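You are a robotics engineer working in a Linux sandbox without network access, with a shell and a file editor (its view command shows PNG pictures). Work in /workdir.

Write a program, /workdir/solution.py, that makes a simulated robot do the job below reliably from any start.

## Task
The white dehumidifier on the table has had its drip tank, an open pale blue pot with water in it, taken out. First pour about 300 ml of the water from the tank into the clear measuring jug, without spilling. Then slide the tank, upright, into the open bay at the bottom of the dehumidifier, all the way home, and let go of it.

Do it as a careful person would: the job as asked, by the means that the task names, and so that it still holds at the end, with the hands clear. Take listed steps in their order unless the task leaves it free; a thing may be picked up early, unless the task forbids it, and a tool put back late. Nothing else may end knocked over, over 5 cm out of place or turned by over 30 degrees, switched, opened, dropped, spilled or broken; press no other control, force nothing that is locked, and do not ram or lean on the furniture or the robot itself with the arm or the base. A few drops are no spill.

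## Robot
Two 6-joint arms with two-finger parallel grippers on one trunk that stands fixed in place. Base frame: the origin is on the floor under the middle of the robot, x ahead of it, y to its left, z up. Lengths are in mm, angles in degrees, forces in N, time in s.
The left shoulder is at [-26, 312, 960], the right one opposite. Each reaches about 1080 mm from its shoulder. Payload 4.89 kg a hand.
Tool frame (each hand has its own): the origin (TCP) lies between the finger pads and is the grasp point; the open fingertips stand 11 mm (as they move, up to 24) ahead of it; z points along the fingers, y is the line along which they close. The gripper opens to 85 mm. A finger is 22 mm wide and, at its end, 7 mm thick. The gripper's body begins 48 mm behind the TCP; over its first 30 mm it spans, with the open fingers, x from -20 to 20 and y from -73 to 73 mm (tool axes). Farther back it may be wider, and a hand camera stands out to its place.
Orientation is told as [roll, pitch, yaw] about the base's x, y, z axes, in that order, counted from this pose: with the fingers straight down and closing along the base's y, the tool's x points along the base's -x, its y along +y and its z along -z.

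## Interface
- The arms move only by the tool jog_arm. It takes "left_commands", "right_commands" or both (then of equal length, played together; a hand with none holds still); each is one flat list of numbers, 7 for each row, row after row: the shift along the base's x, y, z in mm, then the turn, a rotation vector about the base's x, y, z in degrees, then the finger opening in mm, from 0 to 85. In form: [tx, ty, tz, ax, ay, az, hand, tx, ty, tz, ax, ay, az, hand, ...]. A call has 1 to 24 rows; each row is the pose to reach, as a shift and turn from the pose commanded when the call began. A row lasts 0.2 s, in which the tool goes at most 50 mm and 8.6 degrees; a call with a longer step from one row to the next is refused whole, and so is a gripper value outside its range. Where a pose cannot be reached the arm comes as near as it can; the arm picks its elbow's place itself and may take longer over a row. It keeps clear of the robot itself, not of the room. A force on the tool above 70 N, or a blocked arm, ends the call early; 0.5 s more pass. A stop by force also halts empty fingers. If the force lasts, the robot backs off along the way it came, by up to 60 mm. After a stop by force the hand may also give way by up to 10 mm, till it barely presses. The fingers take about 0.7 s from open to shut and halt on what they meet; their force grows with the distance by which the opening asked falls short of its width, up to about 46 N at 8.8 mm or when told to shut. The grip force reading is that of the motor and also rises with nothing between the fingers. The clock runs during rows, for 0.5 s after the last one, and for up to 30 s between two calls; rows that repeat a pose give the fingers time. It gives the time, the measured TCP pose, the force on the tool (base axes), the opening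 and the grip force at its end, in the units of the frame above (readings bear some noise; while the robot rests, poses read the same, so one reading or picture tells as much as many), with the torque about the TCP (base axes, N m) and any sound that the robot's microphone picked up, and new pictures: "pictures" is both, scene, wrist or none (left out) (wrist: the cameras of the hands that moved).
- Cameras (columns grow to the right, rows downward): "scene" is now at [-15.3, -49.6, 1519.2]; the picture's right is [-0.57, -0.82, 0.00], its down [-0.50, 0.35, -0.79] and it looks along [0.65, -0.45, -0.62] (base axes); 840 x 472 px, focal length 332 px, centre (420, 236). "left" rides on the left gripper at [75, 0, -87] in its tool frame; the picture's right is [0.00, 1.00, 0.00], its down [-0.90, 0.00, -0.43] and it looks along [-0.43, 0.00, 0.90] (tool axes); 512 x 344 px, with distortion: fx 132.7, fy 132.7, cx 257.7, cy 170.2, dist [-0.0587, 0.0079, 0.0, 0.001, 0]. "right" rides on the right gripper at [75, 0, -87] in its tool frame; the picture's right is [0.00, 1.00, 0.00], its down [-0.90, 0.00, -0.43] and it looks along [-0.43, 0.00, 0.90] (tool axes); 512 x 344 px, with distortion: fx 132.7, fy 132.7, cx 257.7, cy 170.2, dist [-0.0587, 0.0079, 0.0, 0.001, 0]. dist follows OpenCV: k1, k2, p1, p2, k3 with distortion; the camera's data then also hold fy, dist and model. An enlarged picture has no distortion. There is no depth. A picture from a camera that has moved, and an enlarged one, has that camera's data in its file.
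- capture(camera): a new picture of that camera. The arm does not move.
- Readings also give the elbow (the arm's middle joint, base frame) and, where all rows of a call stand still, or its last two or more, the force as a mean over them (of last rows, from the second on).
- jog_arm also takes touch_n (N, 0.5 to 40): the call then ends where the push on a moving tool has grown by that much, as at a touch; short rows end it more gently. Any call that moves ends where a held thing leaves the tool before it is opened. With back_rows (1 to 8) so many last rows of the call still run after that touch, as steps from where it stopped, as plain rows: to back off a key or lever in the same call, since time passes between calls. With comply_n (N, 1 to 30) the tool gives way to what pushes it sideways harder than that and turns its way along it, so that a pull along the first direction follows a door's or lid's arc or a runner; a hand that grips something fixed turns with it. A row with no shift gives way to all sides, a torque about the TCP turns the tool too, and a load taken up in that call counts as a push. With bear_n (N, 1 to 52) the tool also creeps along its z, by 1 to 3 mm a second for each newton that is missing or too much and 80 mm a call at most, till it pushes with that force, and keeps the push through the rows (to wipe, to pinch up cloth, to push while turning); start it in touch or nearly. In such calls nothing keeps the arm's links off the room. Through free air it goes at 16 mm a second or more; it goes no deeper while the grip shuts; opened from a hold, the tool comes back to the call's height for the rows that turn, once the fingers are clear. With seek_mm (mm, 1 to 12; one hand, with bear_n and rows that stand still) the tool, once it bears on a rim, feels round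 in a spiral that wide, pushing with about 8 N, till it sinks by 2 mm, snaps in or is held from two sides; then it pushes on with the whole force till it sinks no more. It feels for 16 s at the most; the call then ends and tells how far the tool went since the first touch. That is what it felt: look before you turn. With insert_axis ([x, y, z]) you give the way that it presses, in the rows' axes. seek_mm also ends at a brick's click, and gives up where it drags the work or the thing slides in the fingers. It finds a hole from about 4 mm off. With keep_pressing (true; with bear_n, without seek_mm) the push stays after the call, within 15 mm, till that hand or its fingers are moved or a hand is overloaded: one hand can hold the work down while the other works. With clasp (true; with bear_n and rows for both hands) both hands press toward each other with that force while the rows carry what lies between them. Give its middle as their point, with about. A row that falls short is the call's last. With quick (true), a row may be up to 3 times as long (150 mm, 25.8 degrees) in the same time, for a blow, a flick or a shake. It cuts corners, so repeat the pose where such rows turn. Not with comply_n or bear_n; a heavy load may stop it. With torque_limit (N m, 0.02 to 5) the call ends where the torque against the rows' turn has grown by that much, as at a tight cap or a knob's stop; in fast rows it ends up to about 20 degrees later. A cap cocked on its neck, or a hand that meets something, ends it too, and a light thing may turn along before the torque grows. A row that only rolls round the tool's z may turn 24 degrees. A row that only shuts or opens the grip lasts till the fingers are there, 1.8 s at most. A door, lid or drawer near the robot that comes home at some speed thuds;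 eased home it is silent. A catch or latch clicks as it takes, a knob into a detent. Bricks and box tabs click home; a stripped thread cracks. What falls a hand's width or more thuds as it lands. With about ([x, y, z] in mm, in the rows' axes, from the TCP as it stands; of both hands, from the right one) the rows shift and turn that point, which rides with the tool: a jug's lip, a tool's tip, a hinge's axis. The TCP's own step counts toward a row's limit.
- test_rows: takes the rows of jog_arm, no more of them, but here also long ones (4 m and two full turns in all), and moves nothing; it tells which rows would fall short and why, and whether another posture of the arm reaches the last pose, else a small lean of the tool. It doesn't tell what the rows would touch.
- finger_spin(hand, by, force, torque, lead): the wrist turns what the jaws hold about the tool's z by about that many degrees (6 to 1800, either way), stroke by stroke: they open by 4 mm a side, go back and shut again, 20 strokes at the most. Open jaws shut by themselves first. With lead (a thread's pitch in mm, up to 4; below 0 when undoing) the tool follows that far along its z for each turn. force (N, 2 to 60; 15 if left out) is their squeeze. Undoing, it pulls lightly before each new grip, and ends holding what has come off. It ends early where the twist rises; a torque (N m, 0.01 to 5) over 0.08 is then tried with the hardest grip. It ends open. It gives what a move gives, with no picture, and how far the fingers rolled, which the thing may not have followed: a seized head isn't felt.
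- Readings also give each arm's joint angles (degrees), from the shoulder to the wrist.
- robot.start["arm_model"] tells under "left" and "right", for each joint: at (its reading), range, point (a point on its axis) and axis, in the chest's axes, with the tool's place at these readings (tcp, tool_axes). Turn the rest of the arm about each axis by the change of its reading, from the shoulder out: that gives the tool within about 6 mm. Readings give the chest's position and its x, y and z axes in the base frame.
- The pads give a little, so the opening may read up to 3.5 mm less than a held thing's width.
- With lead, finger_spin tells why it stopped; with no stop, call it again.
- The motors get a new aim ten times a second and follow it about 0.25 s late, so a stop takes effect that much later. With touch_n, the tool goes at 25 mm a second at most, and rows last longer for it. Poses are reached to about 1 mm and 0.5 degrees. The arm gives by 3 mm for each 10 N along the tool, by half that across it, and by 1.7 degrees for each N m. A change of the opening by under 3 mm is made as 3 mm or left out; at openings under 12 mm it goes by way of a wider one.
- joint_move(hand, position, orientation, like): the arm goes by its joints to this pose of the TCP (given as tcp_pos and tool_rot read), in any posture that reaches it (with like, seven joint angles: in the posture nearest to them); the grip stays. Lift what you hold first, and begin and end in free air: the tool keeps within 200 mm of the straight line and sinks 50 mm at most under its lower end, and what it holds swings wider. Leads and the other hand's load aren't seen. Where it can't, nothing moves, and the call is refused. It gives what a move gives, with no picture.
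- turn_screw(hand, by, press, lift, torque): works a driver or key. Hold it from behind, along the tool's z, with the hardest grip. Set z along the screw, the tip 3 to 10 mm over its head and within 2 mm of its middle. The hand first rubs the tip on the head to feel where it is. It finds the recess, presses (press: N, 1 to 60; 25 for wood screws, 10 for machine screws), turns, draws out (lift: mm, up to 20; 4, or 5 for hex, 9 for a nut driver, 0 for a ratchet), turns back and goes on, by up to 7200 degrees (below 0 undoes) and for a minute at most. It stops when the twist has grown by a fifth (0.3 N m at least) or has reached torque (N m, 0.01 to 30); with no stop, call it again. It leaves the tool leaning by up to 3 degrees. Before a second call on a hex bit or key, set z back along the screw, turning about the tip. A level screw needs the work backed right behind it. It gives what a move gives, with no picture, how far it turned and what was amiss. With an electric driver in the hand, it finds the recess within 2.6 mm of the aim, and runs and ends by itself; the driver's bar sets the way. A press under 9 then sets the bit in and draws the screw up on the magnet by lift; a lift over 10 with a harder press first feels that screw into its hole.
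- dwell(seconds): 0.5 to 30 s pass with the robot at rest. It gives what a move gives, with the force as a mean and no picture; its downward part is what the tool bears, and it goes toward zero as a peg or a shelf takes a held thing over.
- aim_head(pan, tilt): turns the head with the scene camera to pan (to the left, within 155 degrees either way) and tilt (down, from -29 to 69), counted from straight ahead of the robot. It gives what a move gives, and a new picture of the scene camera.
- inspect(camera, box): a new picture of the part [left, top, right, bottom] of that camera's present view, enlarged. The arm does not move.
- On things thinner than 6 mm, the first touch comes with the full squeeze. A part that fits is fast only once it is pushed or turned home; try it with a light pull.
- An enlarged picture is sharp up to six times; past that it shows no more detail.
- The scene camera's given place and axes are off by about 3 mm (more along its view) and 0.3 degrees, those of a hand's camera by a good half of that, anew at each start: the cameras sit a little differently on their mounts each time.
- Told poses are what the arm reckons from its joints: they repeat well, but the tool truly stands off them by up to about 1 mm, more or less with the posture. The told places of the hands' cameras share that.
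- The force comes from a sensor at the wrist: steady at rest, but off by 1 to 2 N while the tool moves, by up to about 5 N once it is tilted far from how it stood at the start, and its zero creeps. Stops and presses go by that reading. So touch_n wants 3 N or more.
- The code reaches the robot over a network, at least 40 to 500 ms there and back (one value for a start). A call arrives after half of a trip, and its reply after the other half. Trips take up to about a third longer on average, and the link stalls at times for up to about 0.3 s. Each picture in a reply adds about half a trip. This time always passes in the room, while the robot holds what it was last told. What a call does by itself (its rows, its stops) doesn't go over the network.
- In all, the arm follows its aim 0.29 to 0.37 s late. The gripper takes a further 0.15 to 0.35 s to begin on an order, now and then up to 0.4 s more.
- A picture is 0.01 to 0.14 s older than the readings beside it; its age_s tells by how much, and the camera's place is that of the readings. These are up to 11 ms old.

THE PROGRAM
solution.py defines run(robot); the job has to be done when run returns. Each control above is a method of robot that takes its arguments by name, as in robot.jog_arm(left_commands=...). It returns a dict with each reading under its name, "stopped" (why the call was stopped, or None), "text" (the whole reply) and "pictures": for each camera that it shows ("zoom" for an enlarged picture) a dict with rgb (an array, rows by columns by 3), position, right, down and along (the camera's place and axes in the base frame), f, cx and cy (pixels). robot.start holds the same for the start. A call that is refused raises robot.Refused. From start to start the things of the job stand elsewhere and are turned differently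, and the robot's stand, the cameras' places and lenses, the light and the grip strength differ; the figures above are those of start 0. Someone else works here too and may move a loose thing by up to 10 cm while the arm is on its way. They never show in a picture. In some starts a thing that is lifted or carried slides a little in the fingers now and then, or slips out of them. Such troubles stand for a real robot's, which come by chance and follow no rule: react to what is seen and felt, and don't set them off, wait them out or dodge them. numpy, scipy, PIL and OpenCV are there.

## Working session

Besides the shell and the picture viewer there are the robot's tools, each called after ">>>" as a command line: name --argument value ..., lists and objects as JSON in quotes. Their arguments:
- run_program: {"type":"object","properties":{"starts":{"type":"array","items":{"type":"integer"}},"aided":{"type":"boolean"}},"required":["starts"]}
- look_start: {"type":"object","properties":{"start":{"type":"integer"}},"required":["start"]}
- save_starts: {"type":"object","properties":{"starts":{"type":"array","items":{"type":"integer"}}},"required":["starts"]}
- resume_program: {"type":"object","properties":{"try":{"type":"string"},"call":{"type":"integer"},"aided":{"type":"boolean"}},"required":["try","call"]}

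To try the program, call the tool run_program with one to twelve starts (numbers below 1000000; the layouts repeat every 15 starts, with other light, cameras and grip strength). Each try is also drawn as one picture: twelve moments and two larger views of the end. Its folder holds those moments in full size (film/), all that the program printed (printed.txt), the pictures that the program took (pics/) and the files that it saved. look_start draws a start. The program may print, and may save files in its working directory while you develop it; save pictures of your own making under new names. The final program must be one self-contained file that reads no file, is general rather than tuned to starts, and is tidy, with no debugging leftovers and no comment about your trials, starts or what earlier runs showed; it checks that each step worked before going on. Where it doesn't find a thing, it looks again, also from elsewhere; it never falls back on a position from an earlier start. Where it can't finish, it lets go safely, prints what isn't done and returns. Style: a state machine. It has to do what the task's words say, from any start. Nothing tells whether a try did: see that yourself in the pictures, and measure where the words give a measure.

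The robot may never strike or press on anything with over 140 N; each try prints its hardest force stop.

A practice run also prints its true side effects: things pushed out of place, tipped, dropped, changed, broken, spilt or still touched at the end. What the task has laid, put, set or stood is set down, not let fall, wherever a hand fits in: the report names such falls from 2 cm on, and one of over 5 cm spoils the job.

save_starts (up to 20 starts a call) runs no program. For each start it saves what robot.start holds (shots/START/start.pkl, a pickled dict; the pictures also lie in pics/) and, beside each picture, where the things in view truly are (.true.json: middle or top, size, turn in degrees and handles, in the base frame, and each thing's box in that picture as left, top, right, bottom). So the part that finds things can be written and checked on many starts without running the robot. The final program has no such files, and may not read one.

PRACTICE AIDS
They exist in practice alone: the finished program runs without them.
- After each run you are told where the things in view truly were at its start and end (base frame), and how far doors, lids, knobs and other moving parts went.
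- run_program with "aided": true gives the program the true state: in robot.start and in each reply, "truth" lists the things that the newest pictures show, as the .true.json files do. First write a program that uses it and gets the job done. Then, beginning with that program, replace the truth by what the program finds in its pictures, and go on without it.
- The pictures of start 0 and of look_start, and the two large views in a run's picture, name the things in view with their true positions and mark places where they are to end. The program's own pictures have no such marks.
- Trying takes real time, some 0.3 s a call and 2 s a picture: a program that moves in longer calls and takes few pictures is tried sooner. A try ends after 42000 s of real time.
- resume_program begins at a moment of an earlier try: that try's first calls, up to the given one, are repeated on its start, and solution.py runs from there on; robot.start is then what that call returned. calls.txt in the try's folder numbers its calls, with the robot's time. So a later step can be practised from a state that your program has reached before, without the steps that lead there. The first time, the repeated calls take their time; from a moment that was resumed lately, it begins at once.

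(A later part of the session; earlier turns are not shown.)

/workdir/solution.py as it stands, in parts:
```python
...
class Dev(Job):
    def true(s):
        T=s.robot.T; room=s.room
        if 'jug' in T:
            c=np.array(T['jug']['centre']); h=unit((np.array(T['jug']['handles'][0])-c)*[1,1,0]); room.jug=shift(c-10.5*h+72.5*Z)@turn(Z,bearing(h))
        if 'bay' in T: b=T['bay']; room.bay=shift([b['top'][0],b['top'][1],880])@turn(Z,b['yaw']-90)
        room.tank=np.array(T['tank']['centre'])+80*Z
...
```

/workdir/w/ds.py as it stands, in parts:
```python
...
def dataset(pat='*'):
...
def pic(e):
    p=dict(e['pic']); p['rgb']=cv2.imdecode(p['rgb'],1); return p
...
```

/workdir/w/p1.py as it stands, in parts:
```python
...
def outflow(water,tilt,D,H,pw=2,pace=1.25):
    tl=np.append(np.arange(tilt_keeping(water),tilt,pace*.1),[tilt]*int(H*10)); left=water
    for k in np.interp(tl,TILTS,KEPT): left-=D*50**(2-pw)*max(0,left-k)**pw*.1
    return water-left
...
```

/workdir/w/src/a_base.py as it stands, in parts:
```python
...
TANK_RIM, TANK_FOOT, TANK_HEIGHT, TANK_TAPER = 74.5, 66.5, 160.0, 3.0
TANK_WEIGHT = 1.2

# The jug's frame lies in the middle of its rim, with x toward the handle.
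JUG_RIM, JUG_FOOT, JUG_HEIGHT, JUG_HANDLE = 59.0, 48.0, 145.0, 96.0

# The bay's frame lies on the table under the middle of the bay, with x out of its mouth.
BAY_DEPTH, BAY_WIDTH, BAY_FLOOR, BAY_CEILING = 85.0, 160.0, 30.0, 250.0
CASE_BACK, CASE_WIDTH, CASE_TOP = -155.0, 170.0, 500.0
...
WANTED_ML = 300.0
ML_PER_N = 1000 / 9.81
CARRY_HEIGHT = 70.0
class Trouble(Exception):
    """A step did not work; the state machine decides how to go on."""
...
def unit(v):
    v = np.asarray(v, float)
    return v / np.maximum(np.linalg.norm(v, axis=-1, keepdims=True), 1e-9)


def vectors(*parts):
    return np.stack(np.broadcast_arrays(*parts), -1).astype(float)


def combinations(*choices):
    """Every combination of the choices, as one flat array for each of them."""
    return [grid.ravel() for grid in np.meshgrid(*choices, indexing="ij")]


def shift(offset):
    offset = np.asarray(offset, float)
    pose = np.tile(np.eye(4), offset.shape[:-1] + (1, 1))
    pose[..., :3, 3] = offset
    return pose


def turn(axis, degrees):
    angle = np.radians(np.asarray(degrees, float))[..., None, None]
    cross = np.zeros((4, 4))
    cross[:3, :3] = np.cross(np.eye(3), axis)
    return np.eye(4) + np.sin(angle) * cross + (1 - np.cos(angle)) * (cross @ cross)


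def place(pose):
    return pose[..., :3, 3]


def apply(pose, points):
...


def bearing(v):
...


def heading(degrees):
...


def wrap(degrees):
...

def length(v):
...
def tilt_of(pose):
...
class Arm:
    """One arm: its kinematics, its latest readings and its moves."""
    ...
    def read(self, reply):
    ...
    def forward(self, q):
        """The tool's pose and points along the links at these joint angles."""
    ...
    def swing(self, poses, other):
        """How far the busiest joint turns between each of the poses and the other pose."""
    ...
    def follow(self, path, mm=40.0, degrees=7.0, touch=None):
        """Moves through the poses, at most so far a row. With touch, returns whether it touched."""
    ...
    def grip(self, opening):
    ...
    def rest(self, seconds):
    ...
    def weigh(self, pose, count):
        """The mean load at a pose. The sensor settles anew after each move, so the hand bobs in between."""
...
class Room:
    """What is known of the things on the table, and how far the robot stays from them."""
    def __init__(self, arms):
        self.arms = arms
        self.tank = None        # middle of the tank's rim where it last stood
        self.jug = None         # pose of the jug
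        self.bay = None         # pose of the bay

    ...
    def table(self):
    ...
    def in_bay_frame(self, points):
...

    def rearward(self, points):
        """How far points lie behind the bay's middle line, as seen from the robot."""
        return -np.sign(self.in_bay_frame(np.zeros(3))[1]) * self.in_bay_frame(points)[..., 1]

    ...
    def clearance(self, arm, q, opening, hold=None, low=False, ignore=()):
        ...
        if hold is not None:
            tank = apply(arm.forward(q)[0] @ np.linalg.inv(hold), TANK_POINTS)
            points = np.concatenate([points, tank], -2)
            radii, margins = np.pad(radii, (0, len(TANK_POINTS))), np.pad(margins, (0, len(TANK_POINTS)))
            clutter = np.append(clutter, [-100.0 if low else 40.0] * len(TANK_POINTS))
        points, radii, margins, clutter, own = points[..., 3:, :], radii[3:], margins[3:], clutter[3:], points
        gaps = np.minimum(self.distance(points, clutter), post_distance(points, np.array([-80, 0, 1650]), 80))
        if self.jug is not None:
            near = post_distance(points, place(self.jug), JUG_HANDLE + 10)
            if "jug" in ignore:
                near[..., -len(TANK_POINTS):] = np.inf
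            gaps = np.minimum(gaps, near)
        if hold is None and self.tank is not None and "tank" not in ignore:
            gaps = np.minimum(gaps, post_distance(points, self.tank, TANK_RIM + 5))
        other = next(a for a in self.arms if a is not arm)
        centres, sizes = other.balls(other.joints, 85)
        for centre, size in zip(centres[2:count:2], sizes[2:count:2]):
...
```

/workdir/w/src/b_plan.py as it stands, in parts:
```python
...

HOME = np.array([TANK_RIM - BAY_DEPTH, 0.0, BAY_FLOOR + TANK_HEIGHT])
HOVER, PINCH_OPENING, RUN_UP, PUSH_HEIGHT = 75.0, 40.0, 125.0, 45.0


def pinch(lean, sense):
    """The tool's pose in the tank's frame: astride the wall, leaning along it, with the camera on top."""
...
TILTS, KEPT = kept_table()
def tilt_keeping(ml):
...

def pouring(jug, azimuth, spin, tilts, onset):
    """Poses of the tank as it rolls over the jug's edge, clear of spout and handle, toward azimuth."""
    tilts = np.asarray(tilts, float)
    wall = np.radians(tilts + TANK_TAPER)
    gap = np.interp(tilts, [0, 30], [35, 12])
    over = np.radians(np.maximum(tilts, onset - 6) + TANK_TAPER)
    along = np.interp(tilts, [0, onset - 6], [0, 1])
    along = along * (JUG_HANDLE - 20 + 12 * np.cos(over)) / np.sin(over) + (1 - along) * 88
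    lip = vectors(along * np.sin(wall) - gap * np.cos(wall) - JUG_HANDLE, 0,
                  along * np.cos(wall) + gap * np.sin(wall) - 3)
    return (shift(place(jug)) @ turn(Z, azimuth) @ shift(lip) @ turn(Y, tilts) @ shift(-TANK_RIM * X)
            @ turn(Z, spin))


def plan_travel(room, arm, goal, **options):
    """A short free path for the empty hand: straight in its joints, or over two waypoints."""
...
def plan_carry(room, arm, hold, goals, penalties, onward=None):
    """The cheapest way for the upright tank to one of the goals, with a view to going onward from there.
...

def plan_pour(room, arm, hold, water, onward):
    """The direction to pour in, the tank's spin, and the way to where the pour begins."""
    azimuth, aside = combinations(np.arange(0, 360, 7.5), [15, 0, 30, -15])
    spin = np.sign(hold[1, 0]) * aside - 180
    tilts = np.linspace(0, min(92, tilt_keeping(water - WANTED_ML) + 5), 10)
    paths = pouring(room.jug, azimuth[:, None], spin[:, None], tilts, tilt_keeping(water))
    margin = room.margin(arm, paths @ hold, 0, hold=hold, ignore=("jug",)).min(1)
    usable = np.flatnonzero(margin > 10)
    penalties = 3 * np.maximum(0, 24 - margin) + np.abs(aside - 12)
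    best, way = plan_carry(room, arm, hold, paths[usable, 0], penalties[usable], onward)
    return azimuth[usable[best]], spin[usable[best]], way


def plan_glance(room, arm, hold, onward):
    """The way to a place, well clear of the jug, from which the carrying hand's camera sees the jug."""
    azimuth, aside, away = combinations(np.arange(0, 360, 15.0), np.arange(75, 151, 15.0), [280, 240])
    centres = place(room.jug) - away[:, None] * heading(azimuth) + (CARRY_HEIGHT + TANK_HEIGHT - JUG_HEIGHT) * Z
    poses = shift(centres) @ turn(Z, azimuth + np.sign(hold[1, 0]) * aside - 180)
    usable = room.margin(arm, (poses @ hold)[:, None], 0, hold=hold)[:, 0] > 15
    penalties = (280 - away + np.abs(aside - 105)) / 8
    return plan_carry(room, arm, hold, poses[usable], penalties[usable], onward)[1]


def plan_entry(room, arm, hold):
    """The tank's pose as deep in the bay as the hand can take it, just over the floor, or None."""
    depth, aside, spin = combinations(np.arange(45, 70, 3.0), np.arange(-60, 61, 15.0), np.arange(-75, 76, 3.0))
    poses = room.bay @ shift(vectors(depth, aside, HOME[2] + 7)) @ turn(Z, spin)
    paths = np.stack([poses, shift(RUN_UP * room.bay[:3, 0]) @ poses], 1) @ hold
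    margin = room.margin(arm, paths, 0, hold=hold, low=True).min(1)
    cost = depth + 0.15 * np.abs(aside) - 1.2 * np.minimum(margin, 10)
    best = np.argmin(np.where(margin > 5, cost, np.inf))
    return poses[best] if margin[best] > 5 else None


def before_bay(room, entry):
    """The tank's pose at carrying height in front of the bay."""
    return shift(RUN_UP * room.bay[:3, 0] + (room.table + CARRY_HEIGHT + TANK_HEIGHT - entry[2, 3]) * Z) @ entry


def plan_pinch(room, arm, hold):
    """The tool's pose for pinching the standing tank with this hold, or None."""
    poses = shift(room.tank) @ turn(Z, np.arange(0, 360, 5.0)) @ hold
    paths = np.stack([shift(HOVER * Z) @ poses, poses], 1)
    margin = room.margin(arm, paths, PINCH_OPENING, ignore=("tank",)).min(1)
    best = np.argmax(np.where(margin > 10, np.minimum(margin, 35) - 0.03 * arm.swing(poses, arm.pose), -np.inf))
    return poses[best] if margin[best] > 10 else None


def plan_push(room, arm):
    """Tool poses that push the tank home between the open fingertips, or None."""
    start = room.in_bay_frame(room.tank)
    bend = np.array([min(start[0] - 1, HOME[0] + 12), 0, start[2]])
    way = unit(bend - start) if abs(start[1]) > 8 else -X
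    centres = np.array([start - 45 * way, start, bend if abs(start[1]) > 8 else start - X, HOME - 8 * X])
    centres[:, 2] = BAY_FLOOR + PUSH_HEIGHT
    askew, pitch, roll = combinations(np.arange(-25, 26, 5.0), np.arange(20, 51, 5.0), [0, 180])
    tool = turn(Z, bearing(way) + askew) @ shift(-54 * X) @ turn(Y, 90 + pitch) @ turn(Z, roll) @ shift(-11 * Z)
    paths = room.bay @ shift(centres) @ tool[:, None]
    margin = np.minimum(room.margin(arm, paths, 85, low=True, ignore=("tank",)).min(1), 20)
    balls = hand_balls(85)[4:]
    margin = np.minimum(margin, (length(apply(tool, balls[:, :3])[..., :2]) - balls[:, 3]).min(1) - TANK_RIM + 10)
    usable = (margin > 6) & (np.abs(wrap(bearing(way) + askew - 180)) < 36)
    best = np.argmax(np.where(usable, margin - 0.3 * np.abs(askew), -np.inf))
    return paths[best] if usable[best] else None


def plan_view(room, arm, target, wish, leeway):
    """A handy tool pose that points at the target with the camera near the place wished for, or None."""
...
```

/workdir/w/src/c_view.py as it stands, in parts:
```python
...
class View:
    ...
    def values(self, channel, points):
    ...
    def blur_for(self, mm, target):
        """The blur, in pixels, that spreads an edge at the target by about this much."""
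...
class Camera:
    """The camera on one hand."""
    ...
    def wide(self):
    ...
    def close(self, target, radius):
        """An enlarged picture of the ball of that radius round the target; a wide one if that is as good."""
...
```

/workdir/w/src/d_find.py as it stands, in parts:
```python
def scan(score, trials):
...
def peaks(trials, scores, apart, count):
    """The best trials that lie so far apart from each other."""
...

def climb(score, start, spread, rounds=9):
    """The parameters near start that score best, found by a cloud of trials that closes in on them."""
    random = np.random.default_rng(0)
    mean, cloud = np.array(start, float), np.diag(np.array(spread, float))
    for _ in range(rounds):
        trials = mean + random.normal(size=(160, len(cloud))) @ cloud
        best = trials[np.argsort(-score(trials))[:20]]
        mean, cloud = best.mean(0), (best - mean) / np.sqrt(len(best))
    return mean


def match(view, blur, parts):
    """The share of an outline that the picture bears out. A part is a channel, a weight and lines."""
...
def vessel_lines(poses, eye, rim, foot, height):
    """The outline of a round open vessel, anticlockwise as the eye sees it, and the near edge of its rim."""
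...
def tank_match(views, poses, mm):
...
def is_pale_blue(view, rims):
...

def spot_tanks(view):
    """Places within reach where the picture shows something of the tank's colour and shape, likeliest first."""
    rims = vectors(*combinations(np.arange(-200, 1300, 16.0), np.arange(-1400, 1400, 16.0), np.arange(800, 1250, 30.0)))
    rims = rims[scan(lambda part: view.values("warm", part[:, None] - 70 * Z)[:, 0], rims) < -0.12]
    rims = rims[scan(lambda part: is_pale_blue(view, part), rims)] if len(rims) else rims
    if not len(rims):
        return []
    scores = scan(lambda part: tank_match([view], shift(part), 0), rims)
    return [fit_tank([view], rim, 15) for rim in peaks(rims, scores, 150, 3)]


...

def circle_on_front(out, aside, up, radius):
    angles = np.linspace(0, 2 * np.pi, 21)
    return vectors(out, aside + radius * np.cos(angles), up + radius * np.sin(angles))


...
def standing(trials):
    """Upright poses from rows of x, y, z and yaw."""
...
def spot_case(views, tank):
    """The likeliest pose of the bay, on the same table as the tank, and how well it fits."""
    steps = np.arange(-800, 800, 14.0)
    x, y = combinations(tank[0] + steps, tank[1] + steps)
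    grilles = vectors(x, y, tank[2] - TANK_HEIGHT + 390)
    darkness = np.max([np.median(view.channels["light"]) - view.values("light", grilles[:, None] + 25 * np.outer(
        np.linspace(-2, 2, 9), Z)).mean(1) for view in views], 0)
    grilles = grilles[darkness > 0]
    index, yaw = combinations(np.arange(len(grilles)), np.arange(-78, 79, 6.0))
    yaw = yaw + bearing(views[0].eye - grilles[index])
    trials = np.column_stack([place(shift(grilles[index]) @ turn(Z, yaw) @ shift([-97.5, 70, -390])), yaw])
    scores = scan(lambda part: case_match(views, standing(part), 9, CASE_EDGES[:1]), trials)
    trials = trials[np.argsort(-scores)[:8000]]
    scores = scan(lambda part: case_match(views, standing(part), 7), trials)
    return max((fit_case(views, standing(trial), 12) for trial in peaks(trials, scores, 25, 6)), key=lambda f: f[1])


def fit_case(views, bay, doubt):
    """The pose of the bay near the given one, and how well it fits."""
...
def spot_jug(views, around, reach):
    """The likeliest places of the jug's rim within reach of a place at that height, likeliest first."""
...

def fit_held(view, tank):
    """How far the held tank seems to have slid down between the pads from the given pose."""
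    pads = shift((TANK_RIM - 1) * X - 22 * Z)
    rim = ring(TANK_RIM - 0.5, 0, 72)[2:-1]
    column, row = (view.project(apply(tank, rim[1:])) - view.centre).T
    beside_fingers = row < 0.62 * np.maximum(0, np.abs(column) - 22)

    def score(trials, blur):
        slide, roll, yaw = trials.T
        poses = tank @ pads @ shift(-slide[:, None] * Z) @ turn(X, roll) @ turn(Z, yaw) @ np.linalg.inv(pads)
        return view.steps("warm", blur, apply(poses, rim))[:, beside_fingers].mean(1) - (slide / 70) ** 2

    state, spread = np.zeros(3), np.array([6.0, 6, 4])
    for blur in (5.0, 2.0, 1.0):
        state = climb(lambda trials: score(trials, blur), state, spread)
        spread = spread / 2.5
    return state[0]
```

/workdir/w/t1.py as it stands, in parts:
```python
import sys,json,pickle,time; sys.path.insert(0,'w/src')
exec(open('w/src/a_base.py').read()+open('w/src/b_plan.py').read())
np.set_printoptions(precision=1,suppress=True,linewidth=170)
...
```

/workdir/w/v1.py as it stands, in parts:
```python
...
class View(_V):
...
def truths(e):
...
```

View /workdir/w/a.png

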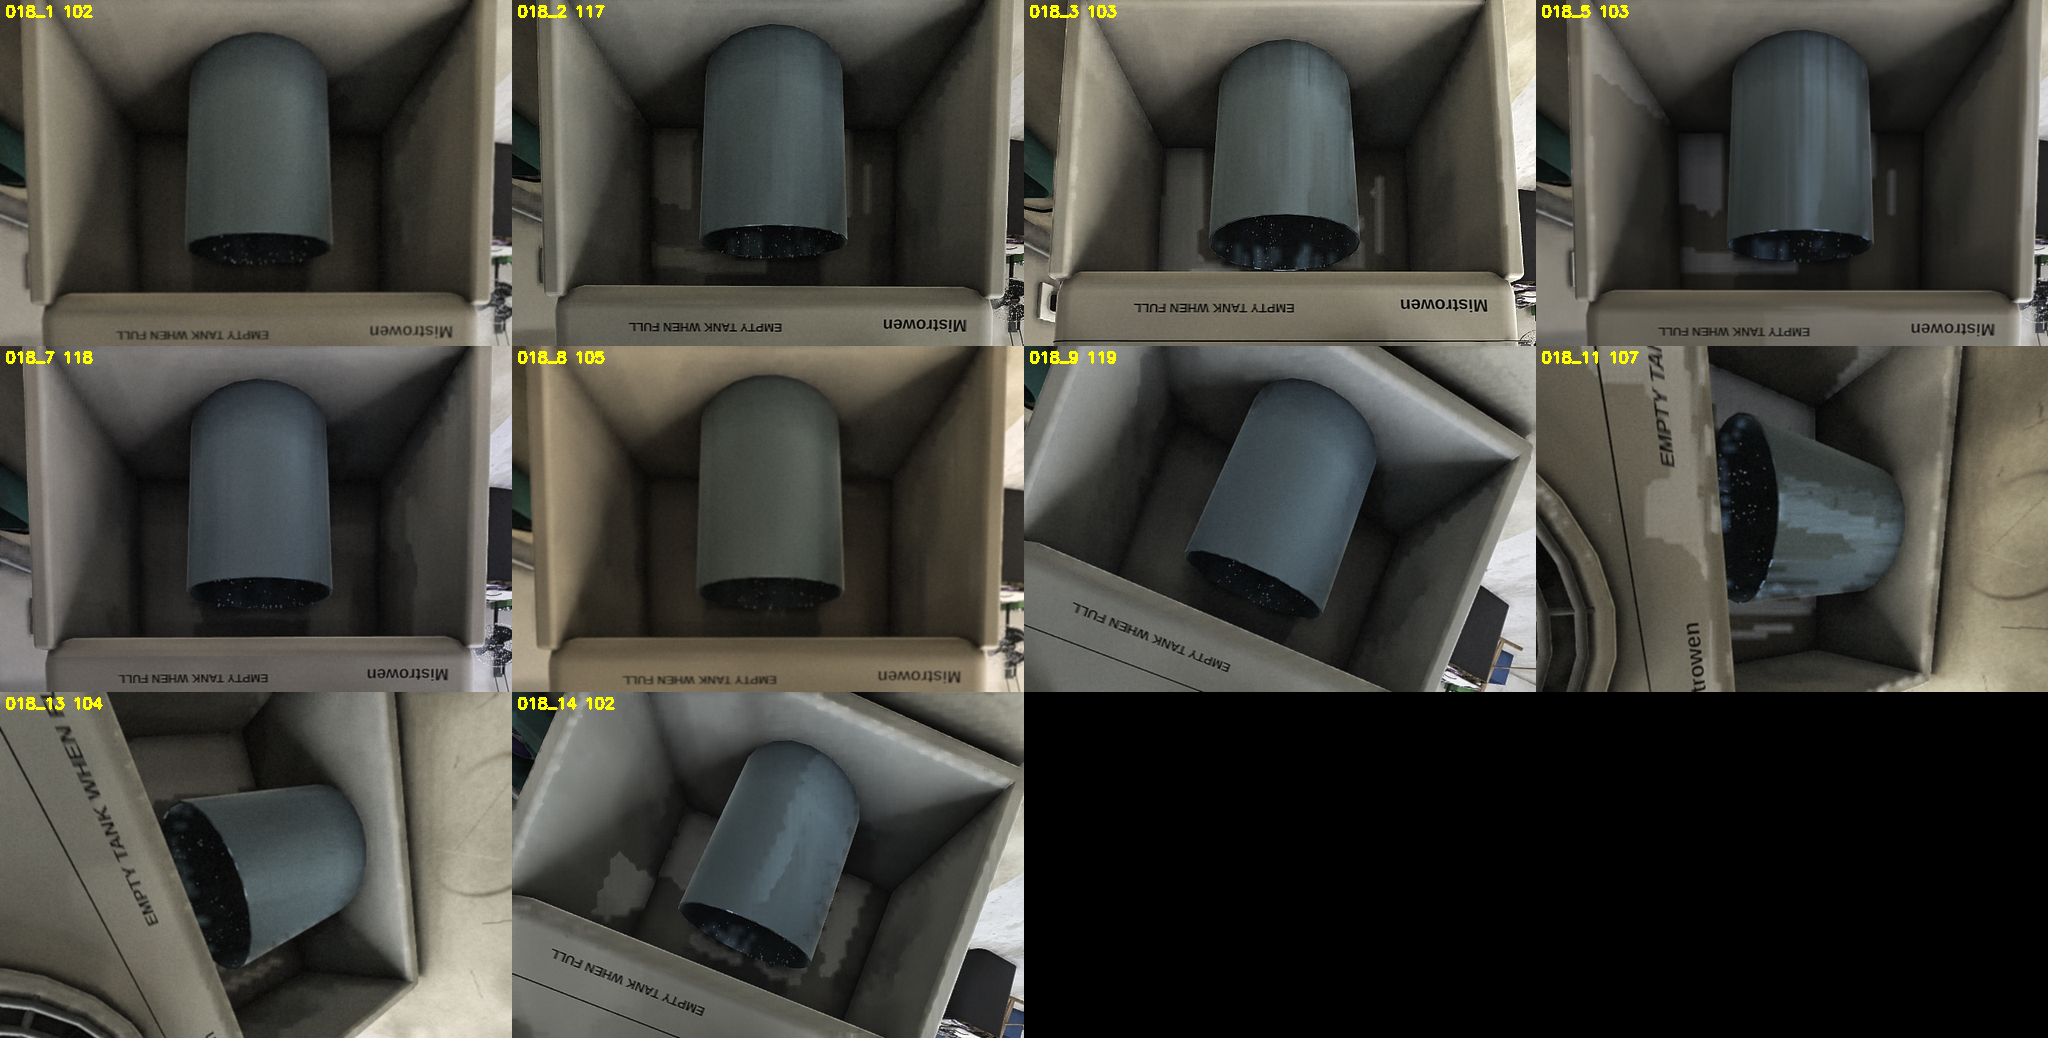

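```bash
cd /workdir && mkdir -p keep/src_aided && cp w/src/* keep/src_aided/ && python3 - <<'EOF'
import re
def sub(f,*pairs):
    s=open(f).read()
    for a,b in pairs:
        assert a in s,(f,a)
        s=s.replace(a,b)
    open(f,'w').write(s)
sub('w/src/a_base.py',
 ("place(self.jug)","self.jug"),
 ("self.jug = None         # pose of the jug","self.jug = None         # middle of the jug's rim"),
 ("# The jug's frame lies in the middle of its rim, with x toward the handle.\n","# The jug's radii and height, and how far its handle stands out from its axis.\n"),
 ("BAY_DEPTH, BAY_WIDTH, BAY_FLOOR, BAY_CEILING = 85.0, 160.0,","BAY_DEPTH, BAY_WIDTH, BAY_FLOOR, BAY_CEILING = 85.0, 156.0,"),
 ("""    def rearward(self, points):""",'''    def in_bay(self, rims):
        """Whether a tank with its rim there would stand on the bay's floor."""
        return self.in_bay_frame(rims)[..., 0] < BAY_DEPTH

    def rearward(self, points):'''),
)
sub('w/src/b_plan.py',
 ("shift(place(jug))","shift(jug)"),("place(room.jug)","room.jug"),
 ("HOME = np.array([TANK_RIM - BAY_DEPTH, 0.0, BAY_FLOOR + TANK_HEIGHT])","HOME = np.array([-14.0, 0.0, BAY_FLOOR + TANK_HEIGHT])"),
 ("def plan_pour(room, arm, hold, water, onward):\n    \"\"\"The direction to pour in, the tank's spin, and the way to where the pour begins.\"\"\"",
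  "def plan_pour(room, arm, hold, water, missing, onward):\n    \"\"\"The direction to pour in, the tank's spin, and the tilt at which the water reaches the lip.\"\"\""),
 ("tilt_keeping(water - WANTED_ML) + 5), 10)","tilt_keeping(water - missing) + 8), 10)"),
 ("""    best, way = plan_carry(room, arm, hold, paths[usable, 0], penalties[usable], onward)
    return azimuth[usable[best]], spin[usable[best]], way""",
  """    best = usable[plan_carry(room, arm, hold, paths[usable, 0], penalties[usable], onward)[0]]
    return azimuth[best], spin[best], tilt_keeping(water)"""),
 ("def pouring(jug, azimuth, spin, tilts, onset):","def pouring(jug, azimuth, spin, onset, tilts):"),
 ("spin[:, None], tilts, tilt_keeping(water))","spin[:, None], tilt_keeping(water), tilts)"),
 ("min(92, ","min(TILTS[-1], "),
 ('''def pouring(''','''def outflow(water, tilt):
    """How much (ml) runs out when the tank is tipped this far at the pouring pace, and held there."""
    tilts = np.append(np.arange(tilt_keeping(water), tilt, POUR_PACE / 10), [tilt] * int(10 * (POUR_HOLD + 1.7)))
    left = water
    for kept in np.interp(tilts, TILTS, KEPT):
        left -= 0.0003 * max(0.0, left - kept) ** 2
    return water - left


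def tilt_giving(water, ml):
    tilts = tilt_keeping(water) + np.arange(0, 30, 0.5)
    return float(np.interp(ml, [outflow(water, tilt) for tilt in tilts], tilts))


def pouring('''),
 ("HOVER, PINCH_OPENING, RUN_UP, PUSH_HEIGHT = 75.0, 40.0, 125.0, 45.0\n","HOVER, PINCH_OPENING, RUN_UP, PUSH_HEIGHT = 75.0, 40.0, 125.0, 45.0\nPOUR_PACE, POUR_HOLD = 1.25, 4.0        # degrees a second while water runs, and seconds at the last tilt\n"),
)
s=open('w/src/b_plan.py').read()
a=s.index('def plan_entry'); b=s.index('def plan_push')
s=s[:a]+'''def plan_entry(room, arm, hold):
    """The tank's poses from before the bay to as deep in it as the hand can take it, or None."""
    depth, aside, spin = combinations(np.arange(45, 70, 3.0), np.arange(-60, 61, 15.0), np.arange(-75, 76, 3.0))
    run_up = shift([[RUN_UP, 0, CARRY_HEIGHT - BAY_FLOOR], [RUN_UP, 0, 18], [55, 0, 18], [25, 0, 7], [0, 0, 7]])
    paths = room.bay @ run_up @ (shift(vectors(depth, aside, HOME[2])) @ turn(Z, spin))[:, None]
    margin = room.margin(arm, paths[:, 1:] @ hold, 0, hold=hold, low=True).min(1)
    cost = depth + 0.15 * np.abs(aside) - 1.2 * np.minimum(margin, 10)
    best = np.argmin(np.where(margin > 5, cost, np.inf))
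    return paths[best] if margin[best] > 5 else None


def plan_pinch(room, arm):
    """A hold that serves for the bay too, the tool's pose for taking the tank so, and the way into the bay."""
    for lean, sense in itertools.product((28, 22), (1, -1)):
        hold = pinch(lean, sense)
        entry = plan_entry(room, arm, hold)
        poses = shift(room.tank) @ turn(Z, np.arange(0, 360, 5.0)) @ hold
        paths = shift(np.outer([HOVER + 50, HOVER, 0], Z)) @ poses[:, None]
        margin = room.margin(arm, paths, PINCH_OPENING, ignore=("tank",)).min(1)
        best = np.argmax(np.where(margin > 10, np.minimum(margin, 35) - 0.03 * arm.swing(poses, arm.pose), -np.inf))
        if entry is not None and margin[best] > 10:
            return hold, poses[best], entry
    raise Trouble("found no way to take the tank")


def plan_stand(room, arm, hold):
    """The way for the held tank to a free place on the table: where it stood, or else before the bay."""
    mouth = apply(room.bay, np.array([[BAY_DEPTH + RUN_UP, 0, TANK_HEIGHT]]))[0]
    index, spin = combinations([0, 1], np.arange(0, 360, 10.0))
    poses = shift(np.array([room.tank, mouth])[index]) @ turn(Z, spin)
    paths = shift(np.outer([CARRY_HEIGHT, 0], Z)) @ poses[:, None]
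    usable = room.margin(arm, paths @ hold, 0, hold=hold, low=True).min(1) > 10
    return plan_carry(room, arm, hold, paths[usable, 0], 100 * index[usable])[1]


'''+s[b:]
s=s.replace('''    """Tool poses that push the tank home between the open fingertips, or None."""''','''    """Tool poses that push the tank home between the open fingertips."""''')
s=s.replace('''    return paths[best] if usable[best] else None
''','''    if not usable[best]:
        raise Trouble("found no way to push the tank")
    return paths[best]
''')
s=s.replace("HOME - 8 * X])","HOME - 13 * X])")
open('w/src/b_plan.py','w').write(s)

s=open('w/src/d_find.py').read()
a=s.index('def spot_tanks'); b=s.index('def circle_on_front')
s=s[:a]+'''def spot_tank(view):
    """The likeliest place within reach of something with the tank's colour and shape, and how well it fits."""
    rims = vectors(*combinations(np.arange(-200, 1300, 16.0), np.arange(-1400, 1400, 16.0), np.arange(800, 1250, 30.0)))
    rims = rims[scan(lambda part: view.values("warm", part[:, None] - 70 * Z)[:, 0], rims) < -0.12]
    rims = rims[scan(lambda part: is_pale_blue(view, part), rims)] if len(rims) else rims
    if not len(rims):
        return None, 0.0
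    scores = scan(lambda part: tank_match([view], shift(part), 0), rims)
    return best_of(fit_tank([view], rim, 15, 15) for rim in peaks(rims, scores, 150, 3))


def pick_out_tank(view, rims):
    """The tank's rim near the best of the given places, at that place's height, and how well it fits."""
    scores = scan(lambda part: tank_match([view], shift(part), 4), rims)
    return best_of(fit_tank([view], rim, 6) for rim in peaks(rims, scores, 40, 3))


def fit_tank(views, rim, doubt, rise=0.0):
    """The rim of the upright tank near the given place, and how well it fits; rise is the doubt in height."""
    spread = np.array([doubt, doubt, rise])
    for mm in (doubt / 3, 1):
        rim = climb(lambda trials: tank_match(views, shift(trials), mm), rim, spread)
        spread = spread / 3
    return rim, tank_match(views, shift(rim[None]), 2.5)[0]


'''+s[b:]
s=s.replace('''def climb(''','''def best_of(fits):
    """The best of some pairs of a place and how well it fits."""
    return max(fits, key=lambda fit: fit[1], default=(None, 0.0))


def climb(''')
s=s.replace("return max((fit_case(views, standing(trial), 12) for trial in peaks(trials, scores, 25, 6)), key=lambda f: f[1])","return best_of(fit_case(views, standing(trial), 12) for trial in peaks(trials, scores, 25, 6))")
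s=s.replace('''def fit_held''','''def jug_volume(level):
    """How much (ml) the jug holds with the water's surface this high over the table."""
    return WANTED_ML + 8.3 * (level - 42.6) + 0.012 * (level - 42.6) ** 2


def fit_water(view, rim, ml, doubt):
    """How much the jug seems to hold, near the amount expected, and how well that fits. Water is dark and blue."""
    levels = np.arange(5.0, JUG_HEIGHT)
    level = np.interp(ml, jug_volume(levels), levels)

    def score(trials, mm):
        poses = shift(vectors(trials[:, 0], trials[:, 1], rim[2] - JUG_HEIGHT + trials[:, 2]))
        poses[:, 2, 2] = trials[:, 2] / level
        outline, near = vessel_lines(poses, view.eye, JUG_FOOT + 0.076 * level, JUG_FOOT, level)
        parts = [("light", 1, outline), ("warm", 1, outline), ("light", -1, near)]
        return match(view, view.blur_for(mm, rim), parts)

    state, spread = np.append(rim[:2], level), np.array([4, 4, doubt / 8.3])
    for mm in (2.0, 0.7):
        state = climb(lambda trials: score(trials, mm), state, spread)
        spread = spread / 3
    return jug_volume(state[2]), score(state[None], 1)[0]


def fit_held''')
open('w/src/d_find.py','w').write(s)
EOF
cat > w/src/e_job.py <<'EOF'


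# ----------------------------------------------------------------------------------- the job

SURVEY_JOINTS = np.array([[pan, -22.0, 65.0, 75.0, 90.0, 0.0] for pan in (-40, -10, -70)])
MOST_SETBACKS, MOST_POURS = 10, 7


class Job:
    """The state machine: each state does one step, checks it and returns the next state."""

    def __init__(self, robot):
        self.robot = robot
        self.arms = [Arm(robot, "left"), Arm(robot, "right")]
        self.cameras = {arm: Camera(robot, arm) for arm in self.arms}
        self.room = Room(self.arms)
        self.arm = None         # the arm that does the work
        self.hold = None        # the tool's pose in the tank's frame while it holds the tank
        self.seat = None        # how far down the tank seemed to sit in the pads when it was lifted
        self.entry = None       # the tank's way into the bay
        self.station = None     # the tank's pose for weighing it and looking at the jug
        self.tare = None        # ml that the load at the station and the water in the jug come to
        self.aim = None         # the direction of the pour, the tank's spin and the tilt at which it first ran
        self.tilt = None        # the tilt of a pour that has yet to be measured
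        self.lag = 2.0          # how much further the hand has to tilt than the tank's shape tells
        self.water = 0.0        # ml in the tank
        self.poured = 0.0       # ml in the jug
        self.pours = self.setbacks = 0
        self.pour_done = self.home = False

    def run(self):
        state = self.survey
        while state:
            try:
                state = state()
            except (Trouble, self.robot.Refused) as trouble:
                state = self.setback(f"{state.__name__}: {trouble}", self.recover)
        print(f"The jug holds about {self.poured:.0f} ml.")
        if not self.pour_done:
            print(f"Not done: pouring {WANTED_ML:.0f} ml into the jug.")
        print("The tank is home in the bay." if self.home else "Not done: sliding the tank home.")

    def setback(self, reason, state):
        """Tells of a step that did not work, and returns the state to go on with."""
        print(reason)
        self.setbacks += 1
        if self.setbacks > MOST_SETBACKS + 2:
            return None
        return state if self.setbacks <= MOST_SETBACKS else self.give_up

    # States

    def survey(self):
        """Looks over the table from high up for the tank, and for the dehumidifier beside it."""
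        room = self.room
        for arm in sorted(self.arms, key=lambda arm: -abs(place(arm.pose)[1])):
            self.travel(arm, arm.forward(SURVEY_JOINTS[self.setbacks % 3])[0])
        room.bay = room.jug = None
        views = {arm: self.cameras[arm].wide() for arm in self.arms}
        rim, fit = best_of(spot_tank(view) for view in views.values())
        if fit < 0.55:
            return self.setback("The tank is not in sight.", self.survey)
        self.arm = min(self.arms, key=lambda arm: length(arm.pan - rim))
        view = self.look(rim, views[self.arm].eye)
        room.tank, fit = fit_tank([self.camera.close(rim, 160)], rim, 15, 15)
        if fit < 0.45:
            return self.setback("What looked like the tank is something else.", self.survey)
        bay, fit = best_of(spot_case([each], room.tank) for each in (view, views[self.arm]))
        if fit < 0.38:
            return self.setback("The dehumidifier is not in sight.", self.survey)
        room.bay = bay
        return self.find_bay

    def find_bay(self):
        """Measures the dehumidifier's front from two sides."""
        room = self.room
        front = apply(room.bay, np.array([[BAY_DEPTH, 0, 230]]))[0]
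        out, toward = room.bay[:3, 0], unit((self.arm.pan - front) * [1, 1, 0])
        views = [self.look(front, front + 450 * unit(way) + 170 * Z, 330)
                 for way in (out + 0.6 * toward, 0.25 * out + toward)]
        bay, fit = fit_case(views, room.bay, 15)
        if fit < 0.42:
            return self.setback("The dehumidifier is not where it seemed to be.", self.survey)
        room.bay = bay
        room.tank[2] = room.table + TANK_HEIGHT
        return self.find_tank if self.pour_done else self.find_jug

    def find_jug(self):
        """Looks for the jug on the table, and makes sure of it from above."""
        room, pan = self.room, self.arm.pan
        room.jug = None
        middle = np.append((room.tank + pan)[:2] / 2, room.table)
        side = np.cross(Z, unit((room.tank - pan) * [1, 1, 0]))
        views = [self.look(middle, middle + aside * side + 520 * Z) for aside in (120, -120)]
        for rim, _ in spot_jug(views, room.tank + (JUG_HEIGHT - TANK_HEIGHT) * Z, 700)[:4]:
            if plan_view(room, self.arm, rim, rim + 260 * Z, 120) is not None:
                rim, fit = spot_jug([self.look(rim, rim + 260 * Z, 140, leeway=120)], rim, 110)[0]
                if fit > 0.42:
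                    room.jug = rim
                    return self.find_tank
        return self.setback("The jug is not in sight.", self.find_jug)

    def find_tank(self):
        """Looks at the tank from close by; where it stands tells what is to be done with it."""
        room = self.room
        middle = room.tank - TANK_HEIGHT / 2 * Z
        eye = middle + (330 * room.bay[:3, 0] + 130 * Z if room.in_bay(room.tank) else 150 * room.bay[:3, 0] + 380 * Z)
        steps = np.arange(-240, 241, 8.0)
        rims = room.tank + vectors(*combinations(steps, steps), 0)
        rims[:, 2] = room.table + TANK_HEIGHT + BAY_FLOOR * room.in_bay(rims)
        rim, fit = pick_out_tank(self.look(middle, eye, 170 if room.in_bay(room.tank) else None), rims)
        if fit < 0.4:
            return self.setback("The tank does not seem to stand where it was.", self.find_tank)
        room.tank = rim
        if not (self.pour_done and room.in_bay(rim)):
            return self.pick
        self.home = room.in_bay_frame(rim)[0] < HOME[0] + 13
        return None if self.home else self.setback("The tank is not home yet.", self.push)

    def pick(self):
        """Pinches the tank's wall, lifts the tank and weighs its water."""
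        arm, room = self.arm, self.room
        hold, pose, self.entry = plan_pinch(room, arm)
        self.travel(arm, shift((HOVER + 50) * Z) @ pose)
        arm.grip(PINCH_OPENING)
        arm.follow(shift(HOVER * Z) @ pose, mm=15)
        empty = arm.weigh(shift(HOVER * Z) @ pose, 3)
        rim, fit = fit_tank([self.camera.close(room.tank, 130)], room.tank, 8)
        if fit < 0.42 or length(rim - room.tank) > 20:
            return self.setback("The tank has been moved.", self.recover)
        pose, room.tank = shift(rim - room.tank) @ pose, rim
        arm.follow(shift(40 * Z) @ pose, mm=15)
        if arm.follow(pose, mm=10, touch=8):
            raise Trouble("the fingers met something on the way down")
        self.hold, self.seat, self.station = hold, None, None
        arm.grip(0)
        if not self.holding:
            raise Trouble("the fingers did not catch the tank's wall")
        lifted = shift(CARRY_HEIGHT * Z) @ pose
        arm.follow(lifted, mm=12)
        self.water = (arm.weigh(lifted, 3) - empty - TANK_WEIGHT) * ML_PER_N
        self.check_hold()
        return self.enter_bay if self.pour_done else self.measure

    def measure(self):
        """From beside the jug, weighs the tank and sees where the jug stands and how much it holds."""
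        arm, room = self.arm, self.room
        if self.station is None:
            self.station, self.tare, self.aim = plan_glance(room, arm, self.hold, self.pour_poses()[0]), None, None
        self.carry_to(self.station)
        self.check_hold()
        load = arm.weigh(self.station @ self.hold, 8) * ML_PER_N
        view = self.camera.close(room.jug - 50 * Z, 130)
        rim, fit = best_of((rim, fit + 0.06 * (length(rim - room.jug) < 15)) for rim, fit in spot_jug([view], room.jug, 110))
        if self.tilt is not None:
            self.take_stock(load, rim)
        self.tare = load + self.poured if self.tare is None else self.tare
        if self.poured > WANTED_ML - 12:
            self.pour_done = True
            return self.enter_bay
        if self.pours == MOST_POURS:
            return self.give_up
        if length(rim - room.jug) > 15 or fit < 0.26:
            room.jug, self.station = rim, None
            return self.setback("The jug has been moved.", self.measure if fit > 0.34 else self.recover)
        return self.pour

    def pour(self):
        """Tips the tank over the jug for somewhat less than is missing, and rights it again."""
        arm = self.arm
        self.aim = self.aim or self.plan_pour()
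        missing = WANTED_ML - self.poured
        tilt = min(tilt_giving(self.water, missing * (0.9 if self.pours else 0.72)) + self.lag, TILTS[-1])
        brink = min(tilt_keeping(self.water) + min(self.lag, 0) - 2, tilt)
        self.carry_to(self.pour_poses()[0])
        self.tip(0, brink - 10, 10)
        self.check_hold()
        self.tilt, self.pours = tilt, self.pours + 1
        self.tip(brink - 10, brink, 6)
        self.tip(brink, tilt, POUR_PACE)
        arm.rest(POUR_HOLD)
        self.tip(tilt, 0, 10)
        return self.measure

    def enter_bay(self):
        """Slides the tank into the mouth of the bay, as far as the hand fits in, and lets go of it."""
        self.carry_to(self.entry[0])
        self.check_hold()
        self.arm.follow(self.entry[1] @ self.hold, mm=12)
        self.arm.follow(self.entry[2:] @ self.hold, mm=10, touch=8)
        if length(place(self.tank_pose) - place(self.entry[-1])) > 8:
            raise Trouble("the tank met something on its way into the bay")
        self.stand()
        return self.push

    def push(self):
        """Pushes the tank with the open fingertips till it meets the back of the bay."""
        arm, room = self.arm, self.room
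        path = plan_push(room, arm)
        arm.grip(85)
        self.travel(arm, path[0], low=True)
        arm.follow(path[1:], mm=6, touch=9)
        room.tank = apply(room.bay, HOME[None])[0]
        arm.follow(shift(110 * room.bay[:3, 0]) @ arm.pose, mm=15)
        return self.find_tank

    def recover(self):
        """Gets the hand free and clear, and goes on from a fresh look."""
        room = self.room
        if room.bay is None:
            return self.survey
        self.free_hand()
        if room.in_bay(room.tank):
            return self.find_tank
        return self.find_bay

    def give_up(self):
        if self.room.bay is not None:
            self.free_hand()
        return None

    # Steps that the states share

    @property
    def camera(self):
        return self.cameras[self.arm]

    @property
    def tank_pose(self):
        return self.arm.pose @ np.linalg.inv(self.hold)

    @property
    def holding(self):
        return self.hold is not None and 2 < self.arm.opening < 14

    def travel(self, arm, goal, **options):
        arm.follow(plan_travel(self.room, arm, goal, **options))

    def look(self, target, eye, radius=None, leeway=160):
        """A picture of the target from near the eye's place; after each setback, from a little elsewhere."""
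        eye = eye + 50 * min(self.setbacks, 1) * heading(140.0 * self.setbacks)
        pose = plan_view(self.room, self.arm, target, eye, leeway)
        if pose is None:
            raise Trouble("found no place to look from")
        self.travel(self.arm, pose)
        return self.camera.wide() if radius is None else self.camera.close(target, radius)

    def carry(self, way):
        self.arm.follow(way @ self.hold, mm=18, degrees=4.5)

    def carry_to(self, pose):
        self.carry(plan_carry(self.room, self.arm, self.hold, [pose], 0)[1])

    def check_hold(self):
        if not self.holding:
            raise Trouble("the tank is no longer in the hand")
        slide = fit_held(self.camera.wide(), self.tank_pose)
        self.seat = min(slide, 5.0) if self.seat is None else self.seat
        if slide > self.seat + 10:
            raise Trouble("the tank has slid in the fingers")

    def plan_pour(self):
        return plan_pour(self.room, self.arm, self.hold, self.water, WANTED_ML - self.poured, self.entry[0])

    def pour_poses(self, tilts=(0,)):
        return pouring(self.room.jug, *(self.aim or self.plan_pour()), tilts)

    def tip(self, start, end, pace):
        """Rolls the tank over the jug's edge from one tilt to another, at so many degrees a second."""
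        tilts = np.linspace(start, end, 2 + int(abs(end - start) / 2))
        self.arm.follow(self.pour_poses(tilts) @ self.hold, mm=10, degrees=pace / 5)

    def take_stock(self, load, rim):
        """Works out how much the last pour gave, from the tank's weight and the level in the jug."""
        before = self.poured
        if self.tare is None:
            self.poured += outflow(self.water, self.tilt - self.lag)
        else:
            self.poured = self.tare - load
        seen, fit = fit_water(self.camera.close(rim - 120 * Z, 80), rim, max(self.poured, 50), 20)
        gone = self.poured - before
        self.lag = self.tilt - tilt_giving(self.water, gone)
        self.water, self.tilt = self.water - gone, None

    def stand(self):
        """Lowers the tank till it is borne, and lets go of it."""
        arm, room = self.arm, self.room
        rim = place(self.tank_pose)
        drop = rim[2] - room.table - TANK_HEIGHT - BAY_FLOOR * room.in_bay(rim)
        if drop > 30:
            arm.follow(shift((28 - drop) * Z) @ arm.pose, mm=10)
        if not arm.follow(shift(-(min(drop, 28) + 12) * Z) @ arm.pose, mm=2.5, touch=6):
            raise Trouble("the tank found nothing to stand on")
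        self.let_go()

    def let_go(self):
        """Opens the fingers and draws them off the tank's wall, and out of the bay if they are in it."""
        arm, room = self.arm, self.room
        rim = place(self.tank_pose)
        room.tank = np.append(rim[:2], room.table + TANK_HEIGHT + BAY_FLOOR * room.in_bay(rim))
        arm.grip(PINCH_OPENING)
        self.hold = None
        back = shift(22 * Z) @ arm.pose @ shift(-35 * Z)
        arm.follow([back, shift(50 * room.bay[:3, 0] + 10 * Z) @ back], mm=10)

    def free_hand(self):
        """Stands the tank on the table if it is held, from wherever a step broke off."""
        arm, room = self.arm, self.room
        arm.rest(0.5)
        if self.holding:
            if tilt_of(self.tank_pose) > 4:
                self.tip(tilt_of(self.tank_pose), 0, 10)
            out, _, up = room.in_bay_frame(place(self.tank_pose))
            outside = shift(max(0, 180 - out) * room.bay[:3, 0]) @ arm.pose
            arm.follow([outside, shift((CARRY_HEIGHT + TANK_HEIGHT - up) * Z) @ outside], mm=10)
            self.carry(plan_stand(room, arm, self.hold))
            self.stand()
        elif self.hold is not None:
            self.let_go()


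def run(robot):
    Job(robot).run()
EOF
python3 - <<'EOF'
s=open('/workdir/w/src/b_plan.py').read()
s=s.replace('''"""The way to a place, well clear of the jug, from which the carrying hand's camera sees the jug."""''','''"""A pose of the tank, well clear of the jug, from which the carrying hand's camera sees the jug."""''')
s=s.replace("    return plan_carry(room, arm, hold, poses[usable], penalties[usable], onward)[1]\n","    return plan_carry(room, arm, hold, poses[usable], penalties[usable], onward)[1][-1]\n")
open('/workdir/w/src/b_plan.py','w').write(s)
EOF
cat > w/t.py <<'EOF'
exec(open('w/v1.py').read())
D=dataset(); W={'018_1':314,'018_2':292,'018_3':310,'018_5':313,'018_7':305,'018_8':295,'018_9':323,'018_11':314,'018_13':331,'018_14':309,'017_0':300}
ims=[]
for k,d in D.items():
    for e in d:
        if e['tag']=='level':
            T=truths(e); v=View(pic(e)); j=place(T['jug'])
            print(k,W[k],[np.round(fit_water(v,j+o,ml,20),2).tolist() for o,ml in(([0,0,0],300),([3,-3,2],270),([-4,0,-2],340))])
EOF
python3 w/t.py
```

```text
017_0 300 [[443.85, 0.41], [215.14, 0.28], [450.73, 0.4]]
018_1 314 [[312.28, 0.55], [305.12, 0.58], [338.86, 0.54]]
018_2 292 [[295.55, 0.54], [287.74, 0.56], [302.62, 0.52]]
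018_3 310 [[293.78, 0.55], [285.97, 0.57], [300.75, 0.53]]
018_5 313 [[340.91, 0.53], [332.33, 0.54], [349.34, 0.53]]
018_7 305 [[297.36, 0.5], [290.11, 0.53], [304.21, 0.48]]
018_8 295 [[328.3, 0.44], [320.5, 0.42], [336.14, 0.44]]
018_9 323 [[287.22, 0.62], [279.84, 0.62], [295.62, 0.61]]
018_11 314 [[289.7, 0.58], [282.5, 0.6], [296.3, 0.56]]
018_13 331 [[298.32, 0.5], [287.7, 0.5], [309.55, 0.5]]
018_14 309 [[309.5, 0.46], [301.99, 0.46], [315.34, 0.45]]
```

```bash
cd /workdir && cat > w/src/z_dev2.py <<'EOF'


import pickle,time
np.set_printoptions(precision=1,suppress=True,linewidth=200)
KEYS={'dehumidifier tank':'tank','measuring jug':'jug'}
class Spy:
    def __init__(s,robot):
        s.r=robot; s.start=robot.start; s.Refused=robot.Refused; s.T={}; s.n=0; s.job=None; s.tag=''; s.data=[]; s.log=[]; s.rel=None; s.take(robot.start,'start')
    def take(s,r,name):
        s.time=r.get('time',getattr(s,'time',0)); s.text=r.get('text','')
        new={KEYS.get(t['name'],'bay' if t['name'].endswith('bay') else t['name']):t for t in r.get('truth',[])}
        held=s.job and s.job.hold is not None
        for k in ('tank','jug'):
            if k in new and k in s.T:
                d=np.array(new[k]['centre'])-s.T[k]['centre']
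                if length(d)>6 and not(k=='tank' and (held or s.tag=='push')): print(f'!! c{s.n} {s.tag} t={s.time} {k} moved',d,'tilt',new[k]['tilt'])
        s.T.update({k:v for k,v in new.items() if k in('tank','jug','bay')})
        if held and 'tank' in new:
            a=s.job.arm; 'time' in r and a.read(r); P=s.job.tank_pose; rel=(np.array(new['tank']['centre'])-place(P))@P[:3,:3]+80*Z
            if s.rel is None or length(rel-s.rel)>4: print(f'~~ c{s.n} {s.tag} t={s.time}',rel,'tilt',new['tank']['tilt'],round(float(tilt_of(P))),'op',a.opening); s.rel=rel
        elif not held: s.rel=None
        extra={k:v for k,v in r.items() if not k.startswith(('left_','right_','chest','head','truth','pictures','text','time','stopped','arm_model')) and 'allow a turn' not in k and k!='taken' and 'of its own' not in k}
        if extra or (r.get('stopped') and 'as much as was asked' not in r['stopped']): print(f'.. c{s.n} {s.tag} t={s.time}',extra,(r.get('stopped') or '')[:90])
        for cam,p in (r.get('pictures') or {}).items():
            q=dict(p); q['rgb']=cv2.imencode('.png',np.asarray(p['rgb']))[1]; j=s.job
            s.data.append(dict(tag=s.tag,cam=cam,n=s.n,pic=q,truth=dict(s.T),hold=j and j.hold,arm=j and j.arm and j.arm.name,joints=j and {a.name:(a.joints,a.opening,a.pose) for a in j.arms},room=j and (j.room.tank,j.room.jug,j.room.bay),poured=j and j.poured))
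    def __getattr__(s,name):
        def call(**kw):
            t0=time.time(); r=getattr(s.r,name)(**kw); s.n+=1; s.log.append(f"{s.n} {s.tag} {name} t={r.get('time')} real={time.time()-t0:.1f} {r.get('stopped')}"); s.take(r,name); return r
        return call
FITS=[]
def logged(name):
    f=globals()[name]
    def g(*a,**k):
        r=f(*a,**k); FITS.append((name,r)); return r
    globals()[name]=g
for n in 'fit_held fit_water'.split(): logged(n)
def qlog(name):
    f=globals()[name]; depth=[0]
    def g(*a,**k):
        DEPTH[0]+=1
        try: r=f(*a,**k)
        finally: DEPTH[0]-=1
        if not DEPTH[0]: FITS.append((name,[q for _,q in r[:2]] if name=='spot_jug' else r[1]))
        return r
    globals()[name]=g
DEPTH=[0]
for n in 'spot_tank fit_tank pick_out_tank spot_case fit_case spot_jug'.split(): qlog(n)
class Dev(Job):
    def __init__(s,robot):
        Job.__init__(s,robot)
        for name in 'survey find_bay find_jug find_tank pick measure pour enter_bay push recover give_up'.split(): setattr(s,name,s.traced(name))
    def traced(s,name):
        f=getattr(s,name)
        def g():
            s.robot.tag=name; FITS.clear()
            try: return f()
            except Trouble as t:
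                if 'short' in str(t): print(s.robot.text[:700].replace('\n','|'))
                raise
            finally: s.report(name)
        g.__name__=name; return g
    def report(s,name):
        T=s.robot.T; room=s.room; out=[f'c{s.robot.n} t{s.robot.time:.0f} {name}']+[f"{n.split('_')[0][0]}{n.split('_')[-1][0]}"+'/'.join(f'{v:.2f}'.rstrip('0').lstrip('0') for v in np.ravel(r)) for n,r in FITS]
        if 'bay' in T: b=T['bay']; B=shift([b['top'][0],b['top'][1],880])@turn(Z,b['yaw']-90)
        if name=='find_bay' and 'bay' in T and room.bay is not None: out+=['err',(place(room.bay)-place(B))@B[:3,:3],round(wrap(bearing(room.bay[:3,0])-bearing(B[:3,0])),1)]
        if name in('find_jug',) and 'jug' in T and room.jug is not None:
            c=np.array(T['jug']['centre']); h=unit((np.array(T['jug']['handles'][0])-c)*[1,1,0]); out+=['err',room.jug-(c-13.5*h+72.5*Z)]
        if name in('find_tank','enter_bay','push','recover') and 'tank' in T and 'bay' in T:
            c=np.array(T['tank']['centre'])+80*Z; out+=['at',(c-place(B))@B[:3,:3],'err',(room.tank-c)@B[:3,:3]]
        if name in('pick','measure'): out+=[f'w{s.water:.0f} p{s.poured:.0f} lag{s.lag:.1f}']
        if name=='pour' and s.tilt: out+=[f'tilt{s.tilt:.1f}']
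        print(*out)
    def tip(s,start,end,pace):
        if DRY and pace<10 or DRY and start>0: start,end=min(start,s.ready),min(end,s.ready)
        elif start==0: s.ready=end
        Job.tip(s,start,end,pace)
    def take_stock(s,load,rim):
        if DRY: print('drift',None if s.tare is None else round(s.tare-load)); s.poured=300; s.tilt=None
        else: Job.take_stock(s,load,rim)
def run(robot):
    spy=Spy(robot); job=Dev(spy); spy.job=job
    try: job.run()
    finally: pickle.dump(spy.data,open('data.pkl','wb')); open('log.txt','w').write('\n'.join(spy.log))
EOF
cat > w/build.sh <<'EOF'
#!/bin/sh
# usage: build.sh final|dry|wet
cd /workdir; cat w/src/a_base.py w/src/b_plan.py w/src/c_view.py w/src/d_find.py w/src/e_job.py > solution.py
[ "$1" = final ] || { cat w/src/z_dev2.py >> solution.py; [ "$1" = dry ] && echo 'DRY=True' >> solution.py || echo 'DRY=False' >> solution.py; }
python3 -m py_compile solution.py; wc -l solution.py
EOF
chmod +x w/build.sh; w/build.sh dry; python3 -c "
import json;print([t['name'] for t in json.load(open('shots/0/pics/000_scene.true.json'))] if isinstance(json.load(open('shots/0/pics/000_scene.true.json')),list) else json.load(open('shots/0/pics/000_scene.true.json')).keys())"; python3 -c "
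exec(open('w/v1.py').read()); d=dataset('018_1')['018_1']; print([(k,t['name']) for k,t in d[-1]['truth'].items()])"
```

```text
1241 solution.py
dict_keys(['time_s', 'things'])
[('tank', 'dehumidifier tank'), ('jug', 'measuring jug'), ('bay', 'dehumidifier bay'), ('fan', 'dehumidifier fan'), ('dial', 'dehumidifier dial'), ('towel', 'tea towel'), ('board', 'pressing board'), ('roller', 'lint roller'), ('dehumidifier', 'dehumidifier'), ('scale', 'laundry scale'), ('cap', 'detergent bottle cap'), ('button', 'laundry scale tare button'), ('bottle', 'detergent bottle'), ('pod', 'laundry pod'), ('tub', 'pod tub'), ('cord', 'dehumidifier cord'), ('tester', 'battery tester')]
```

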